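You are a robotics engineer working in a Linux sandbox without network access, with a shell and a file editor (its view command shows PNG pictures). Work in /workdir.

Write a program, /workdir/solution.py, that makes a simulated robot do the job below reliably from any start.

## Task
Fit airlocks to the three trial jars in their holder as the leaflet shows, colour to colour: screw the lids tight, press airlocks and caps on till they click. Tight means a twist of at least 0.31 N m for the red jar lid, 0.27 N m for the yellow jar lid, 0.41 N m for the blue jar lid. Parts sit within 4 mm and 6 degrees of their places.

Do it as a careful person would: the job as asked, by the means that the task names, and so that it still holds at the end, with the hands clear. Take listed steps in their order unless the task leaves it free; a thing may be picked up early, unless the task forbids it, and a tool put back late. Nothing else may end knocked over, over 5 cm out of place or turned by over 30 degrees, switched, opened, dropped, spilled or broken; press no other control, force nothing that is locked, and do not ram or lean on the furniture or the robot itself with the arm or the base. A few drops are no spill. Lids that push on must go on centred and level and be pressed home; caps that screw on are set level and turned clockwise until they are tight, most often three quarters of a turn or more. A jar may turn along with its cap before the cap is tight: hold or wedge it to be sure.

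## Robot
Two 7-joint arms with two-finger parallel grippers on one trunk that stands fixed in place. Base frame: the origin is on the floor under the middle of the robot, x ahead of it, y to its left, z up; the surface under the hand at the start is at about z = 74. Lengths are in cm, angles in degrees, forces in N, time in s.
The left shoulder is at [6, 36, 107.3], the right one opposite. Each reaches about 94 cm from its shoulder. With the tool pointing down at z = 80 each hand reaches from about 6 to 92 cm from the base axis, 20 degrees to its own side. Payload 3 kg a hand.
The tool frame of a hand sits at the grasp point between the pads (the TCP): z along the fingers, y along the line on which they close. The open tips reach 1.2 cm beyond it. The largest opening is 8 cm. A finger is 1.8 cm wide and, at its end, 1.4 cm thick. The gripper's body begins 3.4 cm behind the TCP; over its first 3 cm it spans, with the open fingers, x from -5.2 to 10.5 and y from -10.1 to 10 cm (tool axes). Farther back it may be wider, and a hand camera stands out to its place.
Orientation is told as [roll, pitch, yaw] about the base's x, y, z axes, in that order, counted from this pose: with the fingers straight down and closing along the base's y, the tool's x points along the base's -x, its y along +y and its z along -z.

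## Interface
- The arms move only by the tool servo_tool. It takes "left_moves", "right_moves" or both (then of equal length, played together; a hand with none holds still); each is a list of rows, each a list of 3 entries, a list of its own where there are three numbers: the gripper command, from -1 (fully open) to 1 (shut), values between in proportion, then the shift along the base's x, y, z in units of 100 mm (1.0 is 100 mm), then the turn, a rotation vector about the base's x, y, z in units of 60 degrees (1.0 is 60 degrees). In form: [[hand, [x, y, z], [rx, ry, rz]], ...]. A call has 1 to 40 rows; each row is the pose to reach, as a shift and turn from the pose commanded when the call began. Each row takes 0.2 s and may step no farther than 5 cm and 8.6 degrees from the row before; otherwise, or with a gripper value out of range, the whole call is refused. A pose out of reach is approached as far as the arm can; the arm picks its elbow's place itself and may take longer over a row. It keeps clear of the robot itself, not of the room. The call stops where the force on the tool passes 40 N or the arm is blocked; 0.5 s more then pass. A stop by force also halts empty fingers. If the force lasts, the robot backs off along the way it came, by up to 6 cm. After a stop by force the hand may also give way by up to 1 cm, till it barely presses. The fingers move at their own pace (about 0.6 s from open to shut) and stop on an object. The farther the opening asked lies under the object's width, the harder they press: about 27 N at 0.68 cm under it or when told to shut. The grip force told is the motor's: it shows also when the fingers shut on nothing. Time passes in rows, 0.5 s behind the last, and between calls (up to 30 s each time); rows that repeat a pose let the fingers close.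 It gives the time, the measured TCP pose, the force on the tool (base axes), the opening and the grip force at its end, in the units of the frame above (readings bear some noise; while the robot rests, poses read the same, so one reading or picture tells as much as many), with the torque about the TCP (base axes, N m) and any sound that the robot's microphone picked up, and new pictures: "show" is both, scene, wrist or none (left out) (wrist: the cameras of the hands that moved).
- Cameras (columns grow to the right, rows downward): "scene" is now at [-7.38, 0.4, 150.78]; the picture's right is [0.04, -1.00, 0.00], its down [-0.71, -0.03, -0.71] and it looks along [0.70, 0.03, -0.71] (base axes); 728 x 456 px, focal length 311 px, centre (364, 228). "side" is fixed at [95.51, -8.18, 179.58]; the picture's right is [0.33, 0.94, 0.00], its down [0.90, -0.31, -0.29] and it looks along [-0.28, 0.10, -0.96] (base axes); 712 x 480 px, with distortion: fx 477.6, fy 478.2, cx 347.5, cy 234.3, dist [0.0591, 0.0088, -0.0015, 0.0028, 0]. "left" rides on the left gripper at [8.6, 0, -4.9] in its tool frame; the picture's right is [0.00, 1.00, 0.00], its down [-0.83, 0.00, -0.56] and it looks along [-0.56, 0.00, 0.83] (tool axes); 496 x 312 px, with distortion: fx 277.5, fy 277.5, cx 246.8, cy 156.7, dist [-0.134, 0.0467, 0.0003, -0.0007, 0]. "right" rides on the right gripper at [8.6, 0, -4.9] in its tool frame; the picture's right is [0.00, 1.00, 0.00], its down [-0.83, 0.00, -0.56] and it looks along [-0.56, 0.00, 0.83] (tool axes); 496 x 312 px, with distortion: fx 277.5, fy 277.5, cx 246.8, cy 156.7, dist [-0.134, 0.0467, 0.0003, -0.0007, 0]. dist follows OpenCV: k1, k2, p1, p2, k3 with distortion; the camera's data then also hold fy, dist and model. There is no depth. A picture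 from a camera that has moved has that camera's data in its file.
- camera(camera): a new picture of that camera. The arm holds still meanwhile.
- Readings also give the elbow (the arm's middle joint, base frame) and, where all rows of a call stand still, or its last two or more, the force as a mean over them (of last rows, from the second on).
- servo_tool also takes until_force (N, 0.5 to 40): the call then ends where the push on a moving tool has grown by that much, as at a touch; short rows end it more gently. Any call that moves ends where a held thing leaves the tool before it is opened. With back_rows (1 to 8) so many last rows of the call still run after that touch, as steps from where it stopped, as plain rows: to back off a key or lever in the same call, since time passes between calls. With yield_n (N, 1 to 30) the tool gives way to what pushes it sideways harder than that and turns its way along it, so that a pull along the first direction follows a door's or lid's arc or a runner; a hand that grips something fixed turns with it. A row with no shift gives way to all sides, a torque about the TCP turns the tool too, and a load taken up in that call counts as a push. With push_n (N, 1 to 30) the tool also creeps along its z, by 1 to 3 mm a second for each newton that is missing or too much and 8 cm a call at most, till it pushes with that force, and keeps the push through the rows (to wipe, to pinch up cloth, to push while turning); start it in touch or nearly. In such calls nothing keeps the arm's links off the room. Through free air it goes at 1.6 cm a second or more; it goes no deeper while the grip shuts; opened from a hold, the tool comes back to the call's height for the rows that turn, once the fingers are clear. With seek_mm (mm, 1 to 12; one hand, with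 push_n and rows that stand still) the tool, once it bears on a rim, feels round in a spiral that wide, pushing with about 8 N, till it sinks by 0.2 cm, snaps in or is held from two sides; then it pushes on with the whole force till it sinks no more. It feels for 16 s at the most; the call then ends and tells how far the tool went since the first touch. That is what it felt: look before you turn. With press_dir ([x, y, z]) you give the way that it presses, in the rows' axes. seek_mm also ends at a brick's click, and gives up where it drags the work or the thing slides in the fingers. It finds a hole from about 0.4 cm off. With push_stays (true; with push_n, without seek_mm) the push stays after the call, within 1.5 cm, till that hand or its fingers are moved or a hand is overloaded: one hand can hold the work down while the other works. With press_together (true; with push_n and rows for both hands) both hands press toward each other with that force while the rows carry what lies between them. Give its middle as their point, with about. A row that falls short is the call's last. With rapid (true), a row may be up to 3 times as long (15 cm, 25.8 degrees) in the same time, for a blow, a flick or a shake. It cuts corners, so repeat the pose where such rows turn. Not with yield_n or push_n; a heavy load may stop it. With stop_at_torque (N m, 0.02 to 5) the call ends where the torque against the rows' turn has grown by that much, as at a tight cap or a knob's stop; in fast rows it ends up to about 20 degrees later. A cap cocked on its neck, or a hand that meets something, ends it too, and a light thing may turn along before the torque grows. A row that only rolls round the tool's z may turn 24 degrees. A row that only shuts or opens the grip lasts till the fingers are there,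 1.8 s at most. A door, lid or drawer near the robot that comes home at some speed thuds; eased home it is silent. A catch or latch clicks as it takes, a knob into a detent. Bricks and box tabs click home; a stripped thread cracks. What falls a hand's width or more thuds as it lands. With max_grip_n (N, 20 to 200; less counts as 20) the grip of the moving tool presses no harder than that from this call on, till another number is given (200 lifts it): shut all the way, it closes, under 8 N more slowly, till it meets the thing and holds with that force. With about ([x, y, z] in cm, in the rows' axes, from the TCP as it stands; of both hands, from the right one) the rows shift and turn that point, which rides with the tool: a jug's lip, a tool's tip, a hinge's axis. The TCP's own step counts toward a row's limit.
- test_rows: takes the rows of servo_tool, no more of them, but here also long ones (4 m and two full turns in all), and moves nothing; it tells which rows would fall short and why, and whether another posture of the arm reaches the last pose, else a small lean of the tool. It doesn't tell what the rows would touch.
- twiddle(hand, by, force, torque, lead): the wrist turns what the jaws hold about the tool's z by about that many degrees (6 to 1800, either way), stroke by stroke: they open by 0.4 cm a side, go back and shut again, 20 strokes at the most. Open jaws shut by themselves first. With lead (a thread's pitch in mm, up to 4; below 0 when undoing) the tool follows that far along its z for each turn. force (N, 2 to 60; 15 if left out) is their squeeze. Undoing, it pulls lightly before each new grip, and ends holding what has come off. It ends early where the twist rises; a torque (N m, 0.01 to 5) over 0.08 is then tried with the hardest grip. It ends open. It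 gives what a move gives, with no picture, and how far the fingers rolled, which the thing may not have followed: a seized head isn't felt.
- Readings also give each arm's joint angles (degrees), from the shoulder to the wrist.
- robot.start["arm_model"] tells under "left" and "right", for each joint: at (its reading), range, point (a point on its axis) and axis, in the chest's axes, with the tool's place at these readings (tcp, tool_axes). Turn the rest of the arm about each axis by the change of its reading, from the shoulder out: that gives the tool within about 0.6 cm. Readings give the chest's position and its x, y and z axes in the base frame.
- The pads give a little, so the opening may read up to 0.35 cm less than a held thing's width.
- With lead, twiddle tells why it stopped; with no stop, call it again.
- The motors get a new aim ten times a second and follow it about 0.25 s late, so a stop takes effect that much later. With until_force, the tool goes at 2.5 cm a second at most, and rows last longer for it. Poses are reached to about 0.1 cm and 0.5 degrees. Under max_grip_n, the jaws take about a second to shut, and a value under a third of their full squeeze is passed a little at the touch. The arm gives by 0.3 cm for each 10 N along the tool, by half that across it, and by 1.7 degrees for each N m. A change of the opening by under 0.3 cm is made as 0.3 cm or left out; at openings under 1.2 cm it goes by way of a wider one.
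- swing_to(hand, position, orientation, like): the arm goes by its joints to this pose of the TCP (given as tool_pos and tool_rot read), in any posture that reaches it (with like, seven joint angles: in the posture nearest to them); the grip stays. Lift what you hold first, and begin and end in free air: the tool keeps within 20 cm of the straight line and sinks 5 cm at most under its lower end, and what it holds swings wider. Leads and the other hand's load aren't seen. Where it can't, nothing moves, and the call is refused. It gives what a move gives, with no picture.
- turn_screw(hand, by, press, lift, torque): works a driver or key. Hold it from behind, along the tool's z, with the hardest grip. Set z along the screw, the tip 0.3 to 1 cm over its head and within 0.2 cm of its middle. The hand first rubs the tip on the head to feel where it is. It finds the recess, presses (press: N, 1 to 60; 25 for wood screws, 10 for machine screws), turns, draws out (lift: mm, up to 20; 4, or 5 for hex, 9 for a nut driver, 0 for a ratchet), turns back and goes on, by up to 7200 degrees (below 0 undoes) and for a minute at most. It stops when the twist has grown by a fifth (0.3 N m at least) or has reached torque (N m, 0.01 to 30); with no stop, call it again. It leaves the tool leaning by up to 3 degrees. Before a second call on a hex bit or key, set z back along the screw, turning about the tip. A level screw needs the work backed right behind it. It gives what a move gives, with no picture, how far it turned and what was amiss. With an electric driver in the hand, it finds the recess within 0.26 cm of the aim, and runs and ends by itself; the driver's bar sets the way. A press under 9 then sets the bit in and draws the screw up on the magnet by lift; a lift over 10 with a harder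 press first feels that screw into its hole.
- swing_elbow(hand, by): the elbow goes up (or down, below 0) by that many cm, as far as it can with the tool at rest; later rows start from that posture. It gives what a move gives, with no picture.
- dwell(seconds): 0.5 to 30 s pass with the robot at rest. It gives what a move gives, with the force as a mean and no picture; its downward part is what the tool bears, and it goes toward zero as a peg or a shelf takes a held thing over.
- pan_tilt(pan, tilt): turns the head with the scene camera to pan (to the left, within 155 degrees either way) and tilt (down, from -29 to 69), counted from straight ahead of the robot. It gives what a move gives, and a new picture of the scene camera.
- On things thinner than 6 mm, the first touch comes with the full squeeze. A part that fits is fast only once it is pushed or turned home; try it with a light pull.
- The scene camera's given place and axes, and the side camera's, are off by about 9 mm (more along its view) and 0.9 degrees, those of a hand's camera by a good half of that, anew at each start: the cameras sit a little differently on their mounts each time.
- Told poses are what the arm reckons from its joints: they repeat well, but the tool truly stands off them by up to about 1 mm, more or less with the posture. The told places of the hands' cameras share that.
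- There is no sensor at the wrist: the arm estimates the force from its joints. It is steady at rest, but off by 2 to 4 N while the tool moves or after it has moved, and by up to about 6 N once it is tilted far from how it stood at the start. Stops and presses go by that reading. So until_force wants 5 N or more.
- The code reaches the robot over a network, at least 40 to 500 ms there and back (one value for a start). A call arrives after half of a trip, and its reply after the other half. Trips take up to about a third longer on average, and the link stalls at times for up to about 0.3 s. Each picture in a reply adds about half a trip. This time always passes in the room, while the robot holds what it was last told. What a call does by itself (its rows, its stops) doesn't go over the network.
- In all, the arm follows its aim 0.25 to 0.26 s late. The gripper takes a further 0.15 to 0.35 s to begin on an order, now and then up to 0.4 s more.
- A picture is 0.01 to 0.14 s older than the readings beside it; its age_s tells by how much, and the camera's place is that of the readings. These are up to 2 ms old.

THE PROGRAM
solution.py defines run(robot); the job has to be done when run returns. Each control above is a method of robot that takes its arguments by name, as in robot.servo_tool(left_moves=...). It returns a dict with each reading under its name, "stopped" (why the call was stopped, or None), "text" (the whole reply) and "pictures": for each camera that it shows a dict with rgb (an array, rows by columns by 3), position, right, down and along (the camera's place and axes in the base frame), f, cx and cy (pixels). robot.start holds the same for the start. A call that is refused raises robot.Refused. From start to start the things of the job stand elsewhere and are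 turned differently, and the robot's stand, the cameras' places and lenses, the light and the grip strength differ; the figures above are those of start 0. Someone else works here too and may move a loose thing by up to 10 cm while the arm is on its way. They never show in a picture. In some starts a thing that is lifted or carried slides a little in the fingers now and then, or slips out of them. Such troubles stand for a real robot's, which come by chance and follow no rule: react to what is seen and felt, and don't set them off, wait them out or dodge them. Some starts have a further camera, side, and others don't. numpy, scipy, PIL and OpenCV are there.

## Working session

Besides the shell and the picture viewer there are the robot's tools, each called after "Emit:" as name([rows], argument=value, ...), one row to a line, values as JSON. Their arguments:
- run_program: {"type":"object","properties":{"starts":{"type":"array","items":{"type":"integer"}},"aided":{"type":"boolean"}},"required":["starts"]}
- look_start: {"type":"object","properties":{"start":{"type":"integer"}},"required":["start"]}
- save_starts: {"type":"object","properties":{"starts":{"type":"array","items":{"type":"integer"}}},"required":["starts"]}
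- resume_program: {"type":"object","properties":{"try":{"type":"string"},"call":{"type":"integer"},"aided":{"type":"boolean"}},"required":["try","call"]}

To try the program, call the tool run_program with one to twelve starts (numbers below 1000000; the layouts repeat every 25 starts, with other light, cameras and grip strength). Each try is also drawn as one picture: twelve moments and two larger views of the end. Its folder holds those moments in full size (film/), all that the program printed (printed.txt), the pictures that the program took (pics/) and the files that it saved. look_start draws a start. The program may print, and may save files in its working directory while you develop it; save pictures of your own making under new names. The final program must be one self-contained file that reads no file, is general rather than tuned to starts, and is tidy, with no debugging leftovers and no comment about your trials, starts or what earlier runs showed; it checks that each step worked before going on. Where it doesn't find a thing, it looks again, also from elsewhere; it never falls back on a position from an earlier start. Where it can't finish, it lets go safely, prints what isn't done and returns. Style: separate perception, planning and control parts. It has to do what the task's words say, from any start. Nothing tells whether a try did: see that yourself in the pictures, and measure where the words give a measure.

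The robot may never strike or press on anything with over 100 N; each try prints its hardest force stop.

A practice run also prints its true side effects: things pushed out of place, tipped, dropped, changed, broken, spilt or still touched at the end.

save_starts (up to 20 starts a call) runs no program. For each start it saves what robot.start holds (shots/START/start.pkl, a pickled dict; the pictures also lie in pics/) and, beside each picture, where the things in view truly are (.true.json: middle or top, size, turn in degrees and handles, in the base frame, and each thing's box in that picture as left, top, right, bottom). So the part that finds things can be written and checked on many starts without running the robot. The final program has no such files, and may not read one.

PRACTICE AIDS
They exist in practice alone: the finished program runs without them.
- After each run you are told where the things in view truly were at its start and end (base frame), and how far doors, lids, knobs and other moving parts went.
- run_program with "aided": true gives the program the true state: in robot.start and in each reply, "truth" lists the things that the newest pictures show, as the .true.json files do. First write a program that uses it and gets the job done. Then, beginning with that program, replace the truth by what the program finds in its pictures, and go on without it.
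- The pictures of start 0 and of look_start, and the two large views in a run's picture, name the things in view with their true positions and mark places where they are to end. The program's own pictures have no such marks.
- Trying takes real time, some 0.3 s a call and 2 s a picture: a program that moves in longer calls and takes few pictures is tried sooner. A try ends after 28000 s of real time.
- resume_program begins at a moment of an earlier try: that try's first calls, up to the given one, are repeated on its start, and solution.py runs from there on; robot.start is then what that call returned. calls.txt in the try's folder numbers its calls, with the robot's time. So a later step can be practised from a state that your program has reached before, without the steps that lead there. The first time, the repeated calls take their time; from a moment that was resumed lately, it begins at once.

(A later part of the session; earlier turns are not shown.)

Emit:
run_program(starts=[175,126,165,141,149,127,130,132,135,137], aided=true)

```text
start 175: the program ran to its end; ended at 1029 s after 552 calls; force stops 0; side effects: none; picture: runs/023_start175/film.png
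truly, at the start (base frame, cm): red trial jar middle [73.8, 16.3, 80.4], turned 172.0 degrees; white float middle [84.0, -11.3, 75.1], turned -92.0 degrees; yellow trial jar middle [90.6, 33.3, 76.7], turned -91.0 degrees; white float middle [76.7, -30.6, 75.1], turned 2.0 degrees; blue trial jar middle [77.5, 26.0, 80.4], turned -90.0 degrees; white float middle [72.1, -22.7, 76.6], turned 26.0 degrees; red jar lid middle [68.5, 37.9, 75.9], turned -17.0 degrees; red airlock middle [78.0, -19.0, 79.3], turned -90.0 degrees; red airlock cap middle [75.7, -9.3, 75.6], turned 15.0 degrees; yellow jar lid middle [68.5, 26.0, 75.9], turned -90.0 degrees; yellow airlock middle [94.2, -26.4, 75.7], turned -5.0 degrees; yellow airlock cap middle [62.8, -12.4, 75.6], turned 103.0 degrees; blue jar lid middle [55.6, 34.6, 75.9], turned 12.0 degrees; blue airlock middle [83.0, 5.1, 76.3], turned 15.0 degrees; blue airlock cap middle [50.5, -2.9, 74.6], turned 40.0 degrees; jar holder middle [64.0, 6.0, 76.8], turned -90.0 degrees
truly, at the end (base frame, cm): red trial jar middle [64.7, 15.5, 81.4], turned -117.0 degrees; white float middle [64.8, -3.2, 90.8], turned 24.0 degrees; yellow trial jar middle [64.9, 6.0, 81.4], turned -77.0 degrees; white float middle [65.0, 5.9, 90.8], turned 89.0 degrees; blue trial jar middle [64.9, -3.4, 81.4], turned 128.0 degrees; white float middle [64.7, 15.4, 90.8], turned 93.0 degrees; red jar lid middle [64.7, 15.5, 86.6], turned -74.0 degrees; red airlock middle [64.7, 15.5, 89.6], turned -83.0 degrees; red airlock cap middle [64.7, 15.5, 93.2], turned -91.0 degrees; yellow jar lid middle [64.9, 6.0, 86.6], turned -171.0 degrees; yellow airlock middle [64.9, 6.0, 89.6], turned -60.0 degrees; yellow airlock cap middle [64.9, 6.0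, 93.2], turned 74.0 degrees; blue jar lid middle [64.9, -3.4, 86.6], turned -156.0 degrees; blue airlock middle [64.9, -3.4, 89.6], turned -20.0 degrees; blue airlock cap middle [64.9, -3.4, 93.2], turned 11.0 degrees
the yellow airlock slipped out of the right hand
red stack: done
yellow stack: done
blue stack: done

start 126: the program ran to its end; ended at 1036 s after 538 calls; force stops 0; side effects: none; picture: runs/023_start126/film.png
truly, at the start (base frame, cm): red trial jar middle [74.5, 22.1, 80.4], turned -114.0 degrees; white float middle [75.3, 12.9, 76.6], turned 106.0 degrees; yellow trial jar middle [91.9, 42.6, 76.8], turned 90.0 degrees; white float middle [71.1, -17.3, 76.6], turned 119.0 degrees; blue trial jar middle [77.5, 31.0, 80.4], turned -90.0 degrees; white float middle [69.2, -25.0, 75.0], turned -178.0 degrees; red jar lid middle [67.1, 45.4, 75.9], turned -114.0 degrees; red airlock middle [91.9, -17.6, 75.7], turned 178.0 degrees; red airlock cap middle [70.1, -8.0, 75.6], turned -107.0 degrees; yellow jar lid middle [68.5, 31.0, 75.9], turned -90.0 degrees; yellow airlock middle [77.1, -30.7, 75.7], turned 88.0 degrees; yellow airlock cap middle [51.6, 4.1, 74.6], turned 162.0 degrees; blue jar lid middle [57.3, 39.4, 75.9], turned 174.0 degrees; blue airlock middle [84.4, 15.1, 75.9], turned -27.0 degrees; blue airlock cap middle [62.9, -14.6, 75.6], turned 83.0 degrees; jar holder middle [64.0, 11.0, 76.8], turned -90.0 degrees
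truly, at the end (base frame, cm): red trial jar middle [65.0, 20.6, 81.4], turned 69.0 degrees; white float middle [64.9, 10.9, 90.8], turned 104.0 degrees; yellow trial jar middle [64.9, 10.8, 81.4], turned 52.0 degrees; white float middle [64.9, 20.6, 90.8], turned -22.0 degrees; blue trial jar middle [65.0, 1.4, 81.4], turned 58.0 degrees; white float middle [64.7, 1.4, 90.8], turned 104.0 degrees; red jar lid middle [65.0, 20.6, 86.6], turned 9.0 degrees; red airlock middle [65.0, 20.6, 89.6], turned 52.0 degrees; red airlock cap middle [65.0, 20.6, 93.2], turned -155.0 degrees; yellow jar lid middle [64.9, 10.8, 86.6], turned -153.0 degrees; yellow airlock middle [64.9, 10.8, 89.6], turned 71.0 degrees; yellow airlock cap middle [64.9, 10.8, 93.2], turned -72.0 degrees; blue jar lid middle [65.0, 1.4, 86.6], turned -172.0 degrees; blue airlock middle [65.0, 1.4, 89.6], turned 157.0 degrees; blue airlock cap middle [65.0, 1.3, 93.4], turned -38.0 degrees
the yellow cap isn't where it was
red stack: done
yellow stack: done
blue stack: done

start 165: the program ran to its end; ended at 899 s after 489 calls; force stops 0; side effects: none; picture: runs/023_start165/film.png
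truly, at the start (base frame, cm): red trial jar middle [74.8, 12.9, 80.4], turned 37.0 degrees; white float middle [84.1, -12.0, 75.0], turned 91.0 degrees; yellow trial jar middle [79.6, 44.0, 76.8], turned 174.0 degrees; white float middle [73.1, -21.1, 76.6], turned -141.0 degrees; blue trial jar middle [77.5, 21.0, 80.4], turned -90.0 degrees; white float middle [71.8, -31.9, 76.6], turned 122.0 degrees; red jar lid middle [66.9, 33.8, 75.9], turned 161.0 degrees; red airlock middle [81.5, -22.7, 76.6], turned 132.0 degrees; red airlock cap middle [76.3, -10.7, 75.6], turned -131.0 degrees; yellow jar lid middle [68.5, 21.0, 75.9], turned -90.0 degrees; yellow airlock middle [78.0, -30.0, 79.3], turned -90.0 degrees; yellow airlock cap middle [64.7, -19.4, 75.6], turned 159.0 degrees; blue jar lid middle [57.3, 33.9, 75.8], turned -100.0 degrees; blue airlock middle [79.1, 4.0, 76.6], turned -175.0 degrees; blue airlock cap middle [49.9, -4.1, 74.6], turned 125.0 degrees; jar holder middle [64.0, 1.0, 76.8], turned -90.0 degrees
truly, at the end (base frame, cm): red trial jar middle [65.0, 10.6, 81.4], turned -10.0 degrees; white float middle [64.5, -8.6, 90.8], turned 59.0 degrees; yellow trial jar middle [65.0, 1.2, 81.4], turned -131.0 degrees; white float middle [64.8, 1.1, 90.8], turned 23.0 degrees; blue trial jar middle [64.8, -8.6, 81.4], turned -129.0 degrees; white float middle [65.0, 10.5, 90.8], turned -50.0 degrees; red jar lid middle [65.0, 10.6, 86.6], turned 90.0 degrees; red airlock middle [65.0, 10.6, 89.6], turned 115.0 degrees; red airlock cap middle [65.0, 10.6, 93.2], turned 73.0 degrees; yellow jar lid middle [65.0, 1.2, 86.6], turned -170.0 degrees; yellow airlock middle [65.0, 1.2, 89.6], turned -31.0 degrees; yellow airlock cap middle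 [65.0, 1.2, 93.2], turned -113.0 degrees; blue jar lid middle [64.8, -8.6, 86.6], turned 130.0 degrees; blue airlock middle [64.8, -8.6, 89.6], turned 70.0 degrees; blue airlock cap middle [64.8, -8.6, 93.2], turned -3.0 degrees
red stack: done
yellow stack: done
blue stack: done

start 141: the program ran to its end; ended at 775 s after 425 calls; force stops 0; side effects: none; picture: runs/023_start141/film.png
truly, at the start (base frame, cm): red trial jar middle [72.5, 7.0, 80.4], turned -90.0 degrees; white float middle [71.2, -19.6, 76.6], turned 114.0 degrees; yellow trial jar middle [80.1, 39.4, 76.8], turned 176.0 degrees; white float middle [68.0, -26.8, 76.6], turned -160.0 degrees; blue trial jar middle [72.5, 16.0, 80.4], turned -90.0 degrees; white float middle [65.5, -35.7, 76.6], turned -62.0 degrees; red jar lid middle [64.2, 26.3, 75.9], turned 39.0 degrees; red airlock middle [73.0, -29.0, 79.3], turned -90.0 degrees; red airlock cap middle [76.2, 0.1, 75.6], turned -87.0 degrees; yellow jar lid middle [63.5, 16.0, 75.9], turned -90.0 degrees; yellow airlock middle [73.0, -35.0, 79.3], turned -90.0 degrees; yellow airlock cap middle [55.8, -43.1, 74.6], turned 166.0 degrees; blue jar lid middle [54.7, 24.3, 75.9], turned -75.0 degrees; blue airlock middle [72.0, -9.4, 76.6], turned -156.0 degrees; blue airlock cap middle [59.0, -32.3, 75.6], turned 140.0 degrees; jar holder middle [59.0, -4.0, 76.8], turned -90.0 degrees
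truly, at the end (base frame, cm): red trial jar middle [59.8, 5.6, 81.4], turned 91.0 degrees; white float middle [59.8, -4.1, 90.8], turned -44.0 degrees; yellow trial jar middle [59.8, -4.1, 81.4], turned 156.0 degrees; white float middle [59.7, -13.4, 90.8], turned -116.0 degrees; blue trial jar middle [59.7, -13.4, 81.4], turned 113.0 degrees; white float middle [59.8, 5.5, 90.8], turned -115.0 degrees; red jar lid middle [59.8, 5.6, 86.6], turned -148.0 degrees; red airlock middle [59.8, 5.6, 89.6], turned -52.0 degrees; red airlock cap middle [59.8, 5.6, 93.2], turned 109.0 degrees; yellow jar lid middle [59.8, -4.1, 86.6], turned -172.0 degrees; yellow airlock middle [59.8, -4.1, 89.6], turned -23.0 degrees; yellow airlock cap middle [59.8, -4.1, 93.2], turned 75.0 degrees; blue jar lid middle [59.7, -13.4, 86.6], turned -126.0 degrees; blue airlock middle [59.7, -13.4, 89.6], turned -65.0 degrees; blue airlock cap middle [59.7, -13.4, 93.2], turned -10.0 degrees; straining cloth middle [62.0, -55.1, 76.0], its own corners [[58.6, -49.5, 74.1], [57.1, -59.5, 74.1], [64.2, -63.0, 74.1], [67.8, -45.5, 74.1]], 29% lying open
red stack: done
yellow stack: done
blue stack: done

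start 149: the program ran to its end; ended at 886 s after 493 calls; force stops 0; side effects: none; picture: runs/023_start149/film.png
truly, at the start (base frame, cm): red trial jar middle [72.5, 2.0, 80.4], turned -90.0 degrees; white float middle [76.0, -10.0, 76.6], turned -113.0 degrees; yellow trial jar middle [76.6, 33.8, 76.7], turned 0.0 degrees; white float middle [79.0, -31.2, 75.0], turned -86.0 degrees; blue trial jar middle [72.5, 11.0, 80.4], turned -90.0 degrees; white float middle [64.8, -35.4, 76.6], turned 4.0 degrees; red jar lid middle [63.5, 20.0, 75.9], turned -90.0 degrees; red airlock middle [80.7, -39.8, 75.6], turned -1.0 degrees; red airlock cap middle [70.8, -13.6, 75.6], turned 76.0 degrees; yellow jar lid middle [69.6, -5.8, 75.9], turned -68.0 degrees; yellow airlock middle [69.9, -41.2, 76.6], turned -88.0 degrees; yellow airlock cap middle [44.8, -20.5, 74.6], turned 34.0 degrees; blue jar lid middle [47.6, 21.3, 75.0], turned -104.0 degrees; blue airlock middle [73.1, -24.0, 76.6], turned 11.0 degrees; blue airlock cap middle [58.9, -32.2, 75.6], turned -71.0 degrees; jar holder middle [59.0, -9.0, 76.8], turned -90.0 degrees
truly, at the end (base frame, cm): red trial jar middle [59.8, 0.5, 81.4], turned -157.0 degrees; white float middle [59.8, -9.2, 90.8], turned -24.0 degrees; yellow trial jar middle [59.8, -9.2, 81.4], turned 127.0 degrees; white float middle [59.8, 0.6, 90.8], turned 173.0 degrees; blue trial jar middle [59.8, -18.5, 81.4], turned -25.0 degrees; white float middle [59.8, -18.6, 90.8], turned 102.0 degrees; red jar lid middle [59.8, 0.5, 86.6], turned -112.0 degrees; red airlock middle [59.8, 0.5, 89.6], turned 83.0 degrees; red airlock cap middle [59.8, 0.5, 93.2], turned 136.0 degrees; yellow jar lid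 middle [59.8, -9.2, 86.6], turned 91.0 degrees; yellow airlock middle [59.8, -9.2, 89.6], turned -38.0 degrees; yellow airlock cap middle [59.8, -9.2, 93.2], turned 27.0 degrees; blue jar lid middle [59.8, -18.5, 86.6], turned 75.0 degrees; blue airlock middle [59.8, -18.5, 89.6], turned -61.0 degrees; blue airlock cap middle [59.8, -18.5, 93.2], turned -124.0 degrees; straining cloth middle [62.0, -60.1, 76.0], its own corners [[58.6, -54.5, 74.1], [57.1, -64.5, 74.1], [64.2, -68.0, 74.1], [67.8, -50.5, 74.1]], 29% lying open
the red cap isn't where it was
red stack: done
yellow stack: done
blue stack: done

start 127: the program ran to its end; ended at 1130 s after 628 calls; force stops 0; side effects: none; picture: runs/023_start127/film.png
truly, at the start (base frame, cm): red trial jar middle [75.2, 2.2, 80.4], turned -97.0 degrees; white float middle [83.1, -18.7, 75.6], turned -134.0 degrees; yellow trial jar middle [87.1, 30.7, 79.4], turned 114.0 degrees; white float middle [69.5, -24.0, 76.6], turned -90.0 degrees; blue trial jar middle [76.2, 10.5, 80.4], turned -146.0 degrees; white float middle [83.4, -34.2, 75.0], turned -128.0 degrees; red jar lid middle [66.8, 30.7, 75.9], turned 66.0 degrees; red airlock middle [74.5, -24.4, 76.7], turned -178.0 degrees; red airlock cap middle [75.3, -9.5, 75.6], turned 118.0 degrees; yellow jar lid middle [70.5, 21.0, 75.9], turned 99.0 degrees; yellow airlock middle [81.4, -25.3, 76.6], turned 166.0 degrees; yellow airlock cap middle [67.3, -40.0, 74.6], turned 101.0 degrees; blue jar lid middle [57.3, 31.5, 75.9], turned -44.0 degrees; blue airlock middle [82.4, -7.8, 76.6], turned -7.0 degrees; blue airlock cap middle [60.8, -17.6, 75.6], turned 97.0 degrees; jar holder middle [64.0, 1.0, 76.8], turned -90.0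 degrees
truly, at the end (base frame, cm): red trial jar middle [64.9, 10.7, 81.4], turned -161.0 degrees; white float middle [65.0, 10.8, 90.8], turned -96.0 degrees; yellow trial jar middle [65.0, 0.9, 81.4], turned -33.0 degrees; white float middle [64.9, -8.7, 90.8], turned 114.0 degrees; blue trial jar middle [64.9, -8.6, 81.4], turned 52.0 degrees; white float middle [65.2, 0.9, 90.8], turned -53.0 degrees; red jar lid middle [64.9, 10.7, 86.6], turned -128.0 degrees; red airlock middle [64.9, 10.7, 89.6], turned 6.0 degrees; red airlock cap middle [64.9, 10.7, 93.2], turned -145.0 degrees; yellow jar lid middle [65.0, 0.9, 86.6], turned -101.0 degrees; yellow airlock middle [65.0, 0.9, 89.6], turned -5.0 degrees; yellow airlock cap middle [65.0, 0.9, 93.2], turned -66.0 degrees; blue jar lid middle [64.9, -8.6, 86.6], turned -15.0 degrees; blue airlock middle [64.9, -8.6, 89.6], turned -158.0 degrees; blue airlock cap middle [64.9, -8.6, 93.2], turned 82.0 degrees; straining cloth middle [67.0, -50.1, 76.0], its own corners [[63.6, -44.5, 74.1], [62.1, -54.5, 74.1], [69.2, -58.0, 74.1], [72.8, -40.5, 74.1]], 29% lying open
the red lid isn't where it was
the blue airlock isn't where it was
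the right hand fell short: None
the blue airlock isn't where it was
red stack: done
yellow stack: done
blue stack: done

start 130: the program ran to its end; ended at 950 s after 460 calls; force stops 0; side effects: none; picture: runs/023_start130/film.png
truly, at the start (base frame, cm): red trial jar middle [75.8, 1.1, 80.4], turned 25.0 degrees; white float middle [68.9, -1.7, 76.6], turned -78.0 degrees; yellow trial jar middle [81.1, 27.2, 79.4], turned 14.0 degrees; white float middle [64.0, -29.0, 76.0], turned 44.0 degrees; blue trial jar middle [75.1, 14.9, 80.4], turned -93.0 degrees; white float middle [62.6, -36.9, 76.0], turned -46.0 degrees; red jar lid middle [64.1, 29.4, 75.9], turned -11.0 degrees; red airlock middle [66.5, -32.6, 76.6], turned -93.0 degrees; red airlock cap middle [76.8, -12.3, 75.6], turned 8.0 degrees; yellow jar lid middle [65.6, 16.6, 75.9], turned 24.0 degrees; yellow airlock middle [84.4, -45.6, 75.7], turned -48.0 degrees; yellow airlock cap middle [52.4, -40.0, 74.6], turned -18.0 degrees; blue jar lid middle [48.2, 23.9, 75.4], turned -137.0 degrees; blue airlock middle [76.0, -21.1, 76.6], turned -179.0 degrees; blue airlock cap middle [61.3, -43.7, 74.6], turned 139.0 degrees; jar holder middle [59.0, -4.0, 76.8], turned -90.0 degrees
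truly, at the end (base frame, cm): red trial jar middle [59.9, 5.6, 81.4], turned -50.0 degrees; white float middle [60.1, 5.5, 90.8], turned 101.0 degrees; yellow trial jar middle [59.9, -4.1, 81.4], turned -20.0 degrees; white float middle [59.8, -13.6, 90.8], turned 12.0 degrees; blue trial jar middle [59.8, -13.6, 81.4], turned 115.0 degrees; white float middle [60.1, -4.3, 90.8], turned -172.0 degrees; red jar lid middle [59.9, 5.6, 86.6], turned 129.0 degrees; red airlock middle [59.9, 5.6, 89.6], turned 50.0 degrees; red airlock cap middle [59.9, 5.6, 93.3], turned 166.0 degrees; yellow jar lid middle [59.9, -4.1, 86.6], turned -67.0 degrees; yellow airlock middle [59.9, -4.1, 89.6], turned -31.0 degrees; yellow airlock cap middle [59.9, -4.1, 93.3], turned -109.0 degrees; blue jar lid middle [59.8, -13.6, 86.6], turned 40.0 degrees; blue airlock middle [59.8, -13.6, 89.6], turned -53.0 degrees; blue airlock cap middle [59.8, -13.6, 93.2], turned -169.0 degrees; straining cloth middle [62.0, -55.1, 76.0], its own corners [[58.6, -49.5, 74.1], [57.1, -59.5, 74.1], [64.2, -63.0, 74.1], [67.8, -45.5, 74.1]], 29% lying open
red stack: done
yellow stack: done
blue stack: done

start 132: the program ran to its end; ended at 1034 s after 475 calls; force stops 0; side effects: none; picture: runs/023_start132/film.png
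truly, at the start (base frame, cm): red trial jar middle [74.5, 14.0, 80.4], turned -103.0 degrees; white float middle [78.8, -10.8, 75.1], turned -83.0 degrees; yellow trial jar middle [80.1, 37.4, 79.4], turned -36.0 degrees; white float middle [64.5, -19.0, 76.6], turned -90.0 degrees; blue trial jar middle [72.5, 26.0, 80.4], turned -90.0 degrees; white float middle [67.3, -23.3, 76.6], turned 127.0 degrees; red jar lid middle [62.3, 38.6, 75.9], turned -99.0 degrees; red airlock middle [73.0, -19.0, 79.3], turned -90.0 degrees; red airlock cap middle [68.9, 4.1, 75.6], turned 11.0 degrees; yellow jar lid middle [63.5, 26.0, 75.9], turned -90.0 degrees; yellow airlock middle [76.5, -24.0, 76.6], turned -168.0 degrees; yellow airlock cap middle [62.2, -13.2, 75.6], turned -130.0 degrees; blue jar lid middle [52.4, 39.6, 75.7], turned 170.0 degrees; blue airlock middle [74.8, 5.3, 76.6], turned -156.0 degrees; blue airlock cap middle [44.1, -1.5, 74.6], turned 169.0 degrees; jar holder middle [59.0, 6.0, 76.8], turned -90.0 degrees
truly, at the end (base frame, cm): red trial jar middle [60.0, 15.4, 81.4], turned -165.0 degrees; white float middle [59.9, 15.3, 90.8], turned -157.0 degrees; yellow trial jar middle [60.0, 5.9, 81.4], turned -64.0 degrees; white float middle [59.9, -3.6, 90.8], turned 120.0 degrees; blue trial jar middle [59.8, -3.6, 81.4], turned -127.0 degrees; white float middle [59.9, 5.9, 90.8], turned -164.0 degrees; red jar lid middle [60.0, 15.4, 86.6], turned -9.0 degrees; red airlock middle [60.0, 15.4, 89.6], turned -98.0 degrees; red airlock cap middle [60.0, 15.4, 93.2], turned -133.0 degrees; yellow jar lid middle [60.0, 5.9, 86.6], turned -168.0 degrees; yellow airlock middle [60.0, 5.9, 89.6], turned -35.0 degrees; yellow airlock cap middle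 [60.0, 5.9, 93.2], turned 162.0 degrees; blue jar lid middle [59.8, -3.6, 86.6], turned 52.0 degrees; blue airlock middle [59.8, -3.6, 89.6], turned 40.0 degrees; blue airlock cap middle [59.8, -3.6, 93.2], turned 11.0 degrees; straining cloth middle [62.0, -45.1, 76.0], its own corners [[58.6, -39.5, 74.1], [57.1, -49.5, 74.1], [64.2, -53.0, 74.1], [67.8, -35.5, 74.1]], 29% lying open
red stack: done
yellow stack: done
blue stack: done

start 135: the program ran to its end; ended at 990 s after 484 calls; force stops 0; side effects: none; picture: runs/023_start135/film.png
truly, at the start (base frame, cm): red trial jar middle [70.6, 12.9, 80.4], turned 96.0 degrees; white float middle [78.7, 5.0, 75.0], turned 87.0 degrees; yellow trial jar middle [75.2, 48.7, 76.8], turned 5.0 degrees; white float middle [64.5, -19.0, 76.6], turned -90.0 degrees; blue trial jar middle [71.5, 22.4, 80.4], turned 132.0 degrees; white float middle [80.3, -18.5, 75.1], turned 88.0 degrees; red jar lid middle [63.0, 41.0, 75.7], turned 93.0 degrees; red airlock middle [69.3, -20.2, 76.6], turned -168.0 degrees; red airlock cap middle [69.8, -3.4, 75.6], turned 135.0 degrees; yellow jar lid middle [63.5, 26.0, 75.9], turned -90.0 degrees; yellow airlock middle [73.0, -25.0, 79.3], turned -90.0 degrees; yellow airlock cap middle [48.2, -6.9, 74.6], turned -154.0 degrees; blue jar lid middle [53.4, 36.6, 75.9], turned 114.0 degrees; blue airlock middle [78.2, -9.3, 76.5], turned -13.0 degrees; blue airlock cap middle [57.3, -27.0, 75.6], turned -115.0 degrees; jar holder middle [59.0, 6.0, 76.8], turned -90.0 degrees
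truly, at the end (base frame, cm): red trial jar middle [59.6, 15.5, 81.4], turned 24.0 degrees; white float middle [59.7, 15.6, 90.8], turned -37.0 degrees; yellow trial jar middle [59.8, 5.9, 81.4], turned 52.0 degrees; white float middle [59.8, 5.8, 90.8], turned -8.0 degrees; blue trial jar middle [59.8, -3.6, 81.4], turned -159.0 degrees; white float middle [59.7, -3.6, 90.8], turned -90.0 degrees; red jar lid middle [59.6, 15.5, 86.6], turned -152.0 degrees; red airlock middle [59.6, 15.5, 89.6], turned 60.0 degrees; red airlock cap middle [59.6, 15.5, 93.2], turned 8.0 degrees; yellow jar lid middle [59.8, 5.9, 86.6], turned -165.0 degrees; yellow airlock middle [59.8, 5.9, 89.6], turned -38.0 degrees; yellow airlock cap middle [59.8, 5.9, 93.2], turned -14.0 degrees; blue jar lid middle [59.8, -3.6, 86.6], turned 153.0 degrees; blue airlock middle [59.8, -3.6, 89.6], turned -41.0 degrees; blue airlock cap middle [59.8, -3.6, 93.2], turned 155.0 degrees; straining cloth middle [62.0, -45.1, 76.0], its own corners [[58.6, -39.5, 74.1], [57.1, -49.5, 74.1], [64.2, -53.0, 74.1], [67.8, -35.5, 74.1]], 29% lying open
red stack: done
yellow stack: done
blue stack: done

start 137: the program ran to its end; ended at 872 s after 443 calls; force stops 0; side effects: none; picture: runs/023_start137/film.png
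truly, at the start (base frame, cm): red trial jar middle [72.5, 2.0, 80.4], turned -90.0 degrees; white float middle [68.6, -21.1, 76.6], turned 41.0 degrees; yellow trial jar middle [85.8, 23.1, 76.8], turned 94.0 degrees; white float middle [64.5, -34.0, 76.6], turned -90.0 degrees; blue trial jar middle [70.0, 11.0, 80.4], turned 20.0 degrees; white float middle [78.7, -32.3, 75.0], turned -89.0 degrees; red jar lid middle [61.7, 25.6, 75.8], turned -144.0 degrees; red airlock middle [73.0, -34.0, 79.3], turned -90.0 degrees; red airlock cap middle [75.9, -18.4, 75.6], turned 59.0 degrees; yellow jar lid middle [72.7, -8.4, 75.9], turned -58.0 degrees; yellow airlock middle [73.0, -40.0, 79.3], turned -90.0 degrees; yellow airlock cap middle [50.3, -16.3, 75.3], turned 80.0 degrees; blue jar lid middle [49.4, 19.1, 75.6], turned 83.0 degrees; blue airlock middle [73.0, -28.0, 79.3], turned -90.0 degrees; blue airlock cap middle [56.2, -48.0, 74.6], turned -100.0 degrees; jar holder middle [59.0, -9.0, 76.8], turned -90.0 degrees
truly, at the end (base frame, cm): red trial jar middle [59.8, 0.4, 81.4], turned -180.0 degrees; white float middle [59.9, -9.1, 90.8], turned -3.0 degrees; yellow trial jar middle [59.9, -9.1, 81.4], turned 27.0 degrees; white float middle [59.8, 0.3, 90.8], turned -16.0 degrees; blue trial jar middle [59.7, -18.6, 81.4], turned -15.0 degrees; white float middle [59.7, -18.6, 90.8], turned 37.0 degrees; red jar lid middle [59.8, 0.4, 86.6], turned 126.0 degrees; red airlock middle [59.8, 0.4, 89.6], turned 60.0 degrees; red airlock cap middle [59.8, 0.4, 93.2], turned 102.0 degrees; yellow jar lid middle [59.9, -9.1, 86.6], turned 135.0 degrees; yellow airlock middle [59.9, -9.1, 89.6], turned -127.0 degrees; yellow airlock cap middle [59.9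, -9.1, 93.2], turned -167.0 degrees; blue jar lid middle [59.7, -18.6, 86.6], turned 56.0 degrees; blue airlock middle [59.7, -18.6, 89.6], turned 135.0 degrees; blue airlock cap middle [59.7, -18.6, 93.2], turned 130.0 degrees; straining cloth middle [61.8, -59.9, 75.9], its own corners [[58.4, -53.7, 74.1], [57.1, -64.4, 74.1], [64.2, -68.0, 74.1], [68.0, -50.4, 74.1]], 30% lying open
red stack: done
yellow stack: done
blue stack: done
```

```bash
cd /workdir; for r in 126 130; do echo == $r; grep -n "cap\|heard\|feel 22\|feel 30\|feel 8" runs/023_start$r/dev.txt | tail -32 | cut -c1-210; done; for d in runs/023_*; do echo $d $(grep -c "heard.*snap" $d/dev.txt) $(grep -c "heard" $d/dev.txt) $(tail -1 $d/dev.txt); done
```

```text
== 126
189:[360 698s w1305]   feel 22 short 1.46 [64.54  0.9  92.13] F [-0.2 -1.6  4. ] blue airlock r0.59 at [64.98  1.26 89.76] t0.2 ERR[-0.02 -0.04  0.16] t0
226:[431 842s w1528] PLAN 0.2s blue cap -> blue left cost 0.06 open 5.5 w3.9 off [0.  0.  0.8] slant 0 lean 0
229:[438 857s w1547]  rest v69 blue cap r0.88 at [ 62.96 -14.67  75.6 ] t0.0 ERR[ 0.06 -0.07 -0.  ] t0 moved [ 0.03 -0.09  0.  ] 0
232:[446 871s w1571]  held v70 blue cap r0.75 at [64.94  1.32 96.61] t0.2 ERR[-0.06 -0.08  0.01] t0 moved [-0.01  0.04 -0.03] 0.5 w3.82
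234:[448 874s w1577]   feel 7 short 1.10 [64.97  1.24 94.73] F [-0.5  0.   1. ] blue cap r0.75 at [64.96  1.2  94.  ] t0.1 ERR[-0.04 -0.1   0.  ] t2
235:[451 878s w1587]   feel 7 short 0.87 [65.29  1.29 94.5 ] F [-1.1 -0.3  1.7] blue cap r0.75 at [65.28  1.25 93.77] t0.2 ERR[-0.02 -0.05 -0.03] t16
236:[453 883s w1606]   feel 22 short 1.38 [65.31  1.25 94.36] F [0.  1.  4.7] blue cap r0.75 at [65.3   1.21 93.63] t0.0 ERR[-0.1  -0.09 -0.07] t18
237:[458 891s w1618] heard snap
238:[458 891s w1618]   feel 8 short 2.21 [65.02  1.25 95.21] F [1.5 1.  5.3] None
239:[460 893s w1622]  fitted v71+0 blue cap r0.88 at [64.78  1.17 93.21] t0.0 ERR[-0.22 -0.13 -0.19] t0 moved [-0.17 -0.1   0.01]
241:[460 893s w1622] PLAN 0.3s yellow cap -> yellow right cost 0.06 open 5.5 w3.9 off [0.  0.  0.8] slant 0 lean 0
242:[465 904s w1634]  rest v72 yellow cap r0.09 at [52.87  3.66 74.6 ] t0.0 ERR[ 3.17 -8.64  0.  ] t0 moved [ 1.25 -0.38  0.  ] 0
243:[465 904s w1634] PRINT the yellow cap isn't where it was
245:      yellow cap r0.90 at [49.68 12.31 74.6 ] t0.0 ERR[-0.02  0.01 -0.  ] t0
246:[476 927s w1661] PLAN 0.3s yellow cap -> yellow right cost 0.06 open 5.5 w3.9 off [0.  0.  0.8] slant 0 lean 0
247:[480 933s w1668]  rest v77 yellow cap r0.92 at [49.7  12.28 74.6 ] t0.0 ERR[-0.   -0.02 -0.  ] t0 moved [ 0.02 -0.03 -0.  ] 0
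250:[488 947s w1692]  held v78 yellow cap r0.78 at [64.98 10.82 96.64] t0.2 ERR[-0.02  0.02  0.04] t0 moved [ 0.   -0.03 -0.03] 0.4 w3.82
252:[490 951s w1700]   feel 7 short 0.49 [64.97 10.89 94.14] F [0.6 0.5 2.5] yellow cap r0.78 at [65.04 10.9  93.39] t0.3 ERR[ 0.04 -0.   -0.01] t0
253:[491 955s w1715] heard snap
254:[492 956s w1718]   feel 22 short 1.24 [65.05 10.89 93.77] F [1.3 1.1 2.9] yellow cap r0.78 at [65.12 10.9  93.02] t0.4 ERR[ 0.02  0.   -0.28] t1
255:[495 960s w1729]  fitted v79+0 yellow cap r0.93 at [64.88 10.9  93.2 ] t0.1 ERR[-0.02  0.1   0.  ] t0 moved [-0.12  0.06 -0.  ]
257:[495 960s w1730] PLAN 0.8s red cap -> None right cost 0.18 open 5.5 w3.9 off [0.  0.  0.8] slant 0 lean 0
258:[500 968s w1739]  rest v80 red cap r0.86 at [70.16 -8.   75.61] t0.0 ERR[ 0.06 -0.    0.01] t0 moved [ 0.03 -0.02  0.  ] 0
261:[505 974s w1749]  held v81 red cap r0.73 at [70.18 -7.91 78.68] t0.5 ERR[-0.02  0.09 -0.02] t2 moved [-0.07 -0.02 -0.12] 0.5 w3.82
262:[509 984s w1764]   feel 6 short 0.52 [ 63.18 -16.1   76.28] F [ 0.4  3.2 -0.2] red cap r0.73 at [ 63.06 -16.08  75.62] t0.1 ERR[-0.04  0.02  0.02] t1
263:[511 986s w1768] PLAN 0.3s red cap -> red left cost 0.06 open 5.5 w3.9 off [0.  0.  0.8] slant 0 lean 0
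265:[518 1001s w1785]  rest v82 red cap r0.90 at [ 63.15 -16.18  75.6 ] t0.0 ERR[ 0.05 -0.08  0.  ] t0 moved [ 0.09 -0.1   0.  ] 0
268:[526 1016s w1811]  held v83 red cap r0.80 at [64.97 20.59 96.7 ] t0.6 ERR[-0.03 -0.01 -0.  ] t1 moved [-0.04  0.04 -0.08] 0.5 w3.82
270:[528 1019s w1818]   feel 7 short 0.47 [65.03 20.58 94.08] F [-0.1  0.8  4. ] red cap r0.80 at [64.95 20.55 93.37] t0.5 ERR[-0.05 -0.05 -0.03] t1
271:[529 1024s w1835] heard snap
272:[530 1025s w1838]   feel 22 short 1.04 [65.13 20.54 93.53] F [ 0.4 -0.5  2.3] red cap r0.80 at [65.06 20.51 92.82] t0.6 ERR[-0.04 -0.09 -0.48] t1
273:[533 1028s w1845]  fitted v84+0 red cap r0.90 at [64.88 20.53 93.2 ] t0.1 ERR[-0.12 -0.07  0.  ] t0 moved [-0.1  -0.04  0.  ]
== 130
4:      red cap r0.89 at [ 76.77 -12.28  75.59] t0.0 ERR[-0.03  0.02 -0.01] t0 
5:      yellow cap r0.81 at [ 52.53 -40.08  74.6 ] t0.0 ERR[ 0.13 -0.08 -0.  ] t0 
6:      blue cap r0.80 at [ 61.33 -43.78  74.6 ] t0.0 ERR[ 0.03 -0.08 -0.  ] t0 
138:[259 536s w995] heard snap
139:[259 536s w995]   feel 22 short 1.47 [60.17 -4.3  92.09] F [2.7 0.8 2.3] yellow airlock r0.61 at [60.15 -4.29 89.62] t0.1 ERR[ 0.15 -0.09 -0.08] t1
156:[295 614s w1128] heard snap
157:[295 614s w1128]   feel 22 short 1.49 [ 60.01 -13.71  92.02] F [ 1.2 -0.4  3. ] blue airlock r0.70 at [ 60.03 -13.73  89.63] t0.3 ERR[ 0.13 -0.13 -0.07] t0
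174:[330 686s w1251] heard snap
175:[330 686s w1251]   feel 22 short 1.47 [59.83  5.68 92.13] F [-1.9  0.8  2.1] red airlock r0.66 at [59.85  5.67 89.68] t0.2 ERR[-0.05  0.07  0.08] t0
213:[396 820s w1448] PLAN 0.2s red cap -> red right cost 0.26 open 5.5 w3.9 off [0.  0.  0.8] slant 0 lean 0
214:[400 827s w1455]  rest v69 red cap r0.88 at [ 76.81 -12.32  75.59] t0.0 ERR[ 0.01 -0.02 -0.01] t0 moved [ 0.03 -0.05 -0.  ] 0
217:[408 843s w1481]  held v70 red cap r0.81 at [59.85  5.64 96.65] t0.4 ERR[ 0.05  0.04 -0.05] t1 moved [-0.05  0.02 -0.07] 0.4 w3.78
219:[411 847s w1492]   feel 7 short 0.45 [60.21  5.58 94.12] F [-0.7  0.1  0.5] red cap r0.81 at [60.1   5.6  93.39] t0.4 ERR[-0.   -0.   -0.01] t1
220:[412 852s w1507] heard snap
221:[412 852s w1507]   feel 22 short 1.46 [60.32  5.61 93.98] F [-1.1  1.6  0.5] red cap r0.81 at [60.21  5.63 93.25] t0.1 ERR[ 0.01  0.03 -0.05] t1
222:[415 856s w1514]  fitted v71+0 red cap r0.93 at [59.99  5.55 93.2 ] t0.2 ERR[ 0.09 -0.05 -0.1 ] t0 moved [-0.05 -0.01 -0.  ]
224:[415 856s w1514] PLAN 0.2s yellow cap -> yellow right cost 0.14 open 5.5 w3.9 off [0.  0.  0.8] slant 0 lean 0
225:[419 867s w1527]  rest v72 yellow cap r0.68 at [ 52.46 -40.15  74.6 ] t0.0 ERR[ 0.06 -0.15 -0.  ] t0 moved [-0.06 -0.08 -0.  ] 0
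228:[426 884s w1554]  held v73 yellow cap r0.77 at [60.22 -4.45 96.58] t0.2 ERR[ 0.02  0.05 -0.02] t0 moved [0.03 0.02 0.02] 0.1 w3.81
230:[428 888s w1561]   feel 7 short 1.01 [60.16 -4.18 94.74] F [ 1.8  1.4 -0.3] yellow cap r0.77 at [60.13 -4.19 93.91] t0.2 ERR[ 0.03  0.01 -0.09] t7
231:[431 892s w1570]   feel 7 short 0.95 [60.39 -4.22 94.68] F [0.  0.3 0.3] yellow cap r0.77 at [60.37 -4.23 93.85] t0.2 ERR[ 0.07 -0.03 -0.05] t10
232:[434 896s w1580]   feel 7 short 0.56 [59.94 -4.21 94.29] F [0.9 1.3 1.4] yellow cap r0.77 at [59.92 -4.22 93.46] t0.1 ERR[ 0.02 -0.02 -0.14] t8
233:[435 902s w1595] heard snap
234:[435 902s w1595]   feel 22 short 1.28 [59.95 -4.18 93.97] F [0.9 2.1 0.1] yellow cap r0.77 at [59.93 -4.19 93.14] t0.5 ERR[ 0.03  0.01 -0.16] t0
235:[438 905s w1602]  fitted v74+0 yellow cap r0.83 at [59.92 -4.2  93.2 ] t0.2 ERR[ 0.02 -0.1  -0.1 ] t0 moved [-0.15  0.04 -0.  ]
237:[438 905s w1602] PLAN 0.2s blue cap -> blue right cost 0.09 open 5.5 w3.9 off [0.  0.  0.8] slant 0 lean 0
238:[443 917s w1618]  rest v75 blue cap r0.88 at [ 61.29 -43.85  74.6 ] t0.0 ERR[-0.01 -0.15 -0.  ] t0 moved [-0.04 -0.07 -0.  ] 0
241:[451 930s w1639]  held v76 blue cap r0.87 at [ 59.88 -13.65  96.58] t0.6 ERR[ 0.08 -0.05 -0.02] t0 moved [-0.   -0.01  0.01] 0.4 w3.81
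243:[453 934s w1646]   feel 7 short 0.47 [ 59.95 -13.47  94.14] F [-1.2  0.7  0.9] blue cap r0.87 at [ 59.98 -13.53  93.35] t0.3 ERR[ 0.08 -0.03 -0.05] t0
244:[454 939s w1659] heard snap
245:[454 939s w1659]   feel 22 short 1.45 [ 59.94 -13.53  93.99] F [0.7 2.6 0.7] blue cap r0.87 at [ 59.97 -13.59  93.2 ] t0.2 ERR[ 0.07 -0.09 -0.1 ] t0
246:[457 943s w1666]  fitted v77+0 blue cap r0.90 at [ 59.92 -13.63  93.2 ] t0.0 ERR[ 0.12 -0.03 -0.  ] t0 moved [ 0.05 -0.05  0.  ]
runs/023_start126 6 6 [536 1036s w1854] END cpu 92 MB 324
runs/023_start127 6 7 [624 1130s w2105] END cpu 102 MB 325
runs/023_start130 6 6 [460 949s w1675] END cpu 70 MB 325
runs/023_start132 6 6 [475 1034s w1966] END cpu 130 MB 324
runs/023_start135 6 6 [483 990s w1945] END cpu 104 MB 324
runs/023_start137 6 6 [443 872s w1720] END cpu 84 MB 325
runs/023_start141 6 6 [425 775s w1635] END cpu 69 MB 325
runs/023_start149 6 6 [493 886s w1710] END cpu 66 MB 325
runs/023_start165 6 6 [486 898s w1696] END cpu 92 MB 325
runs/023_start175 6 6 [549 1029s w1889] END cpu 87 MB 324
```

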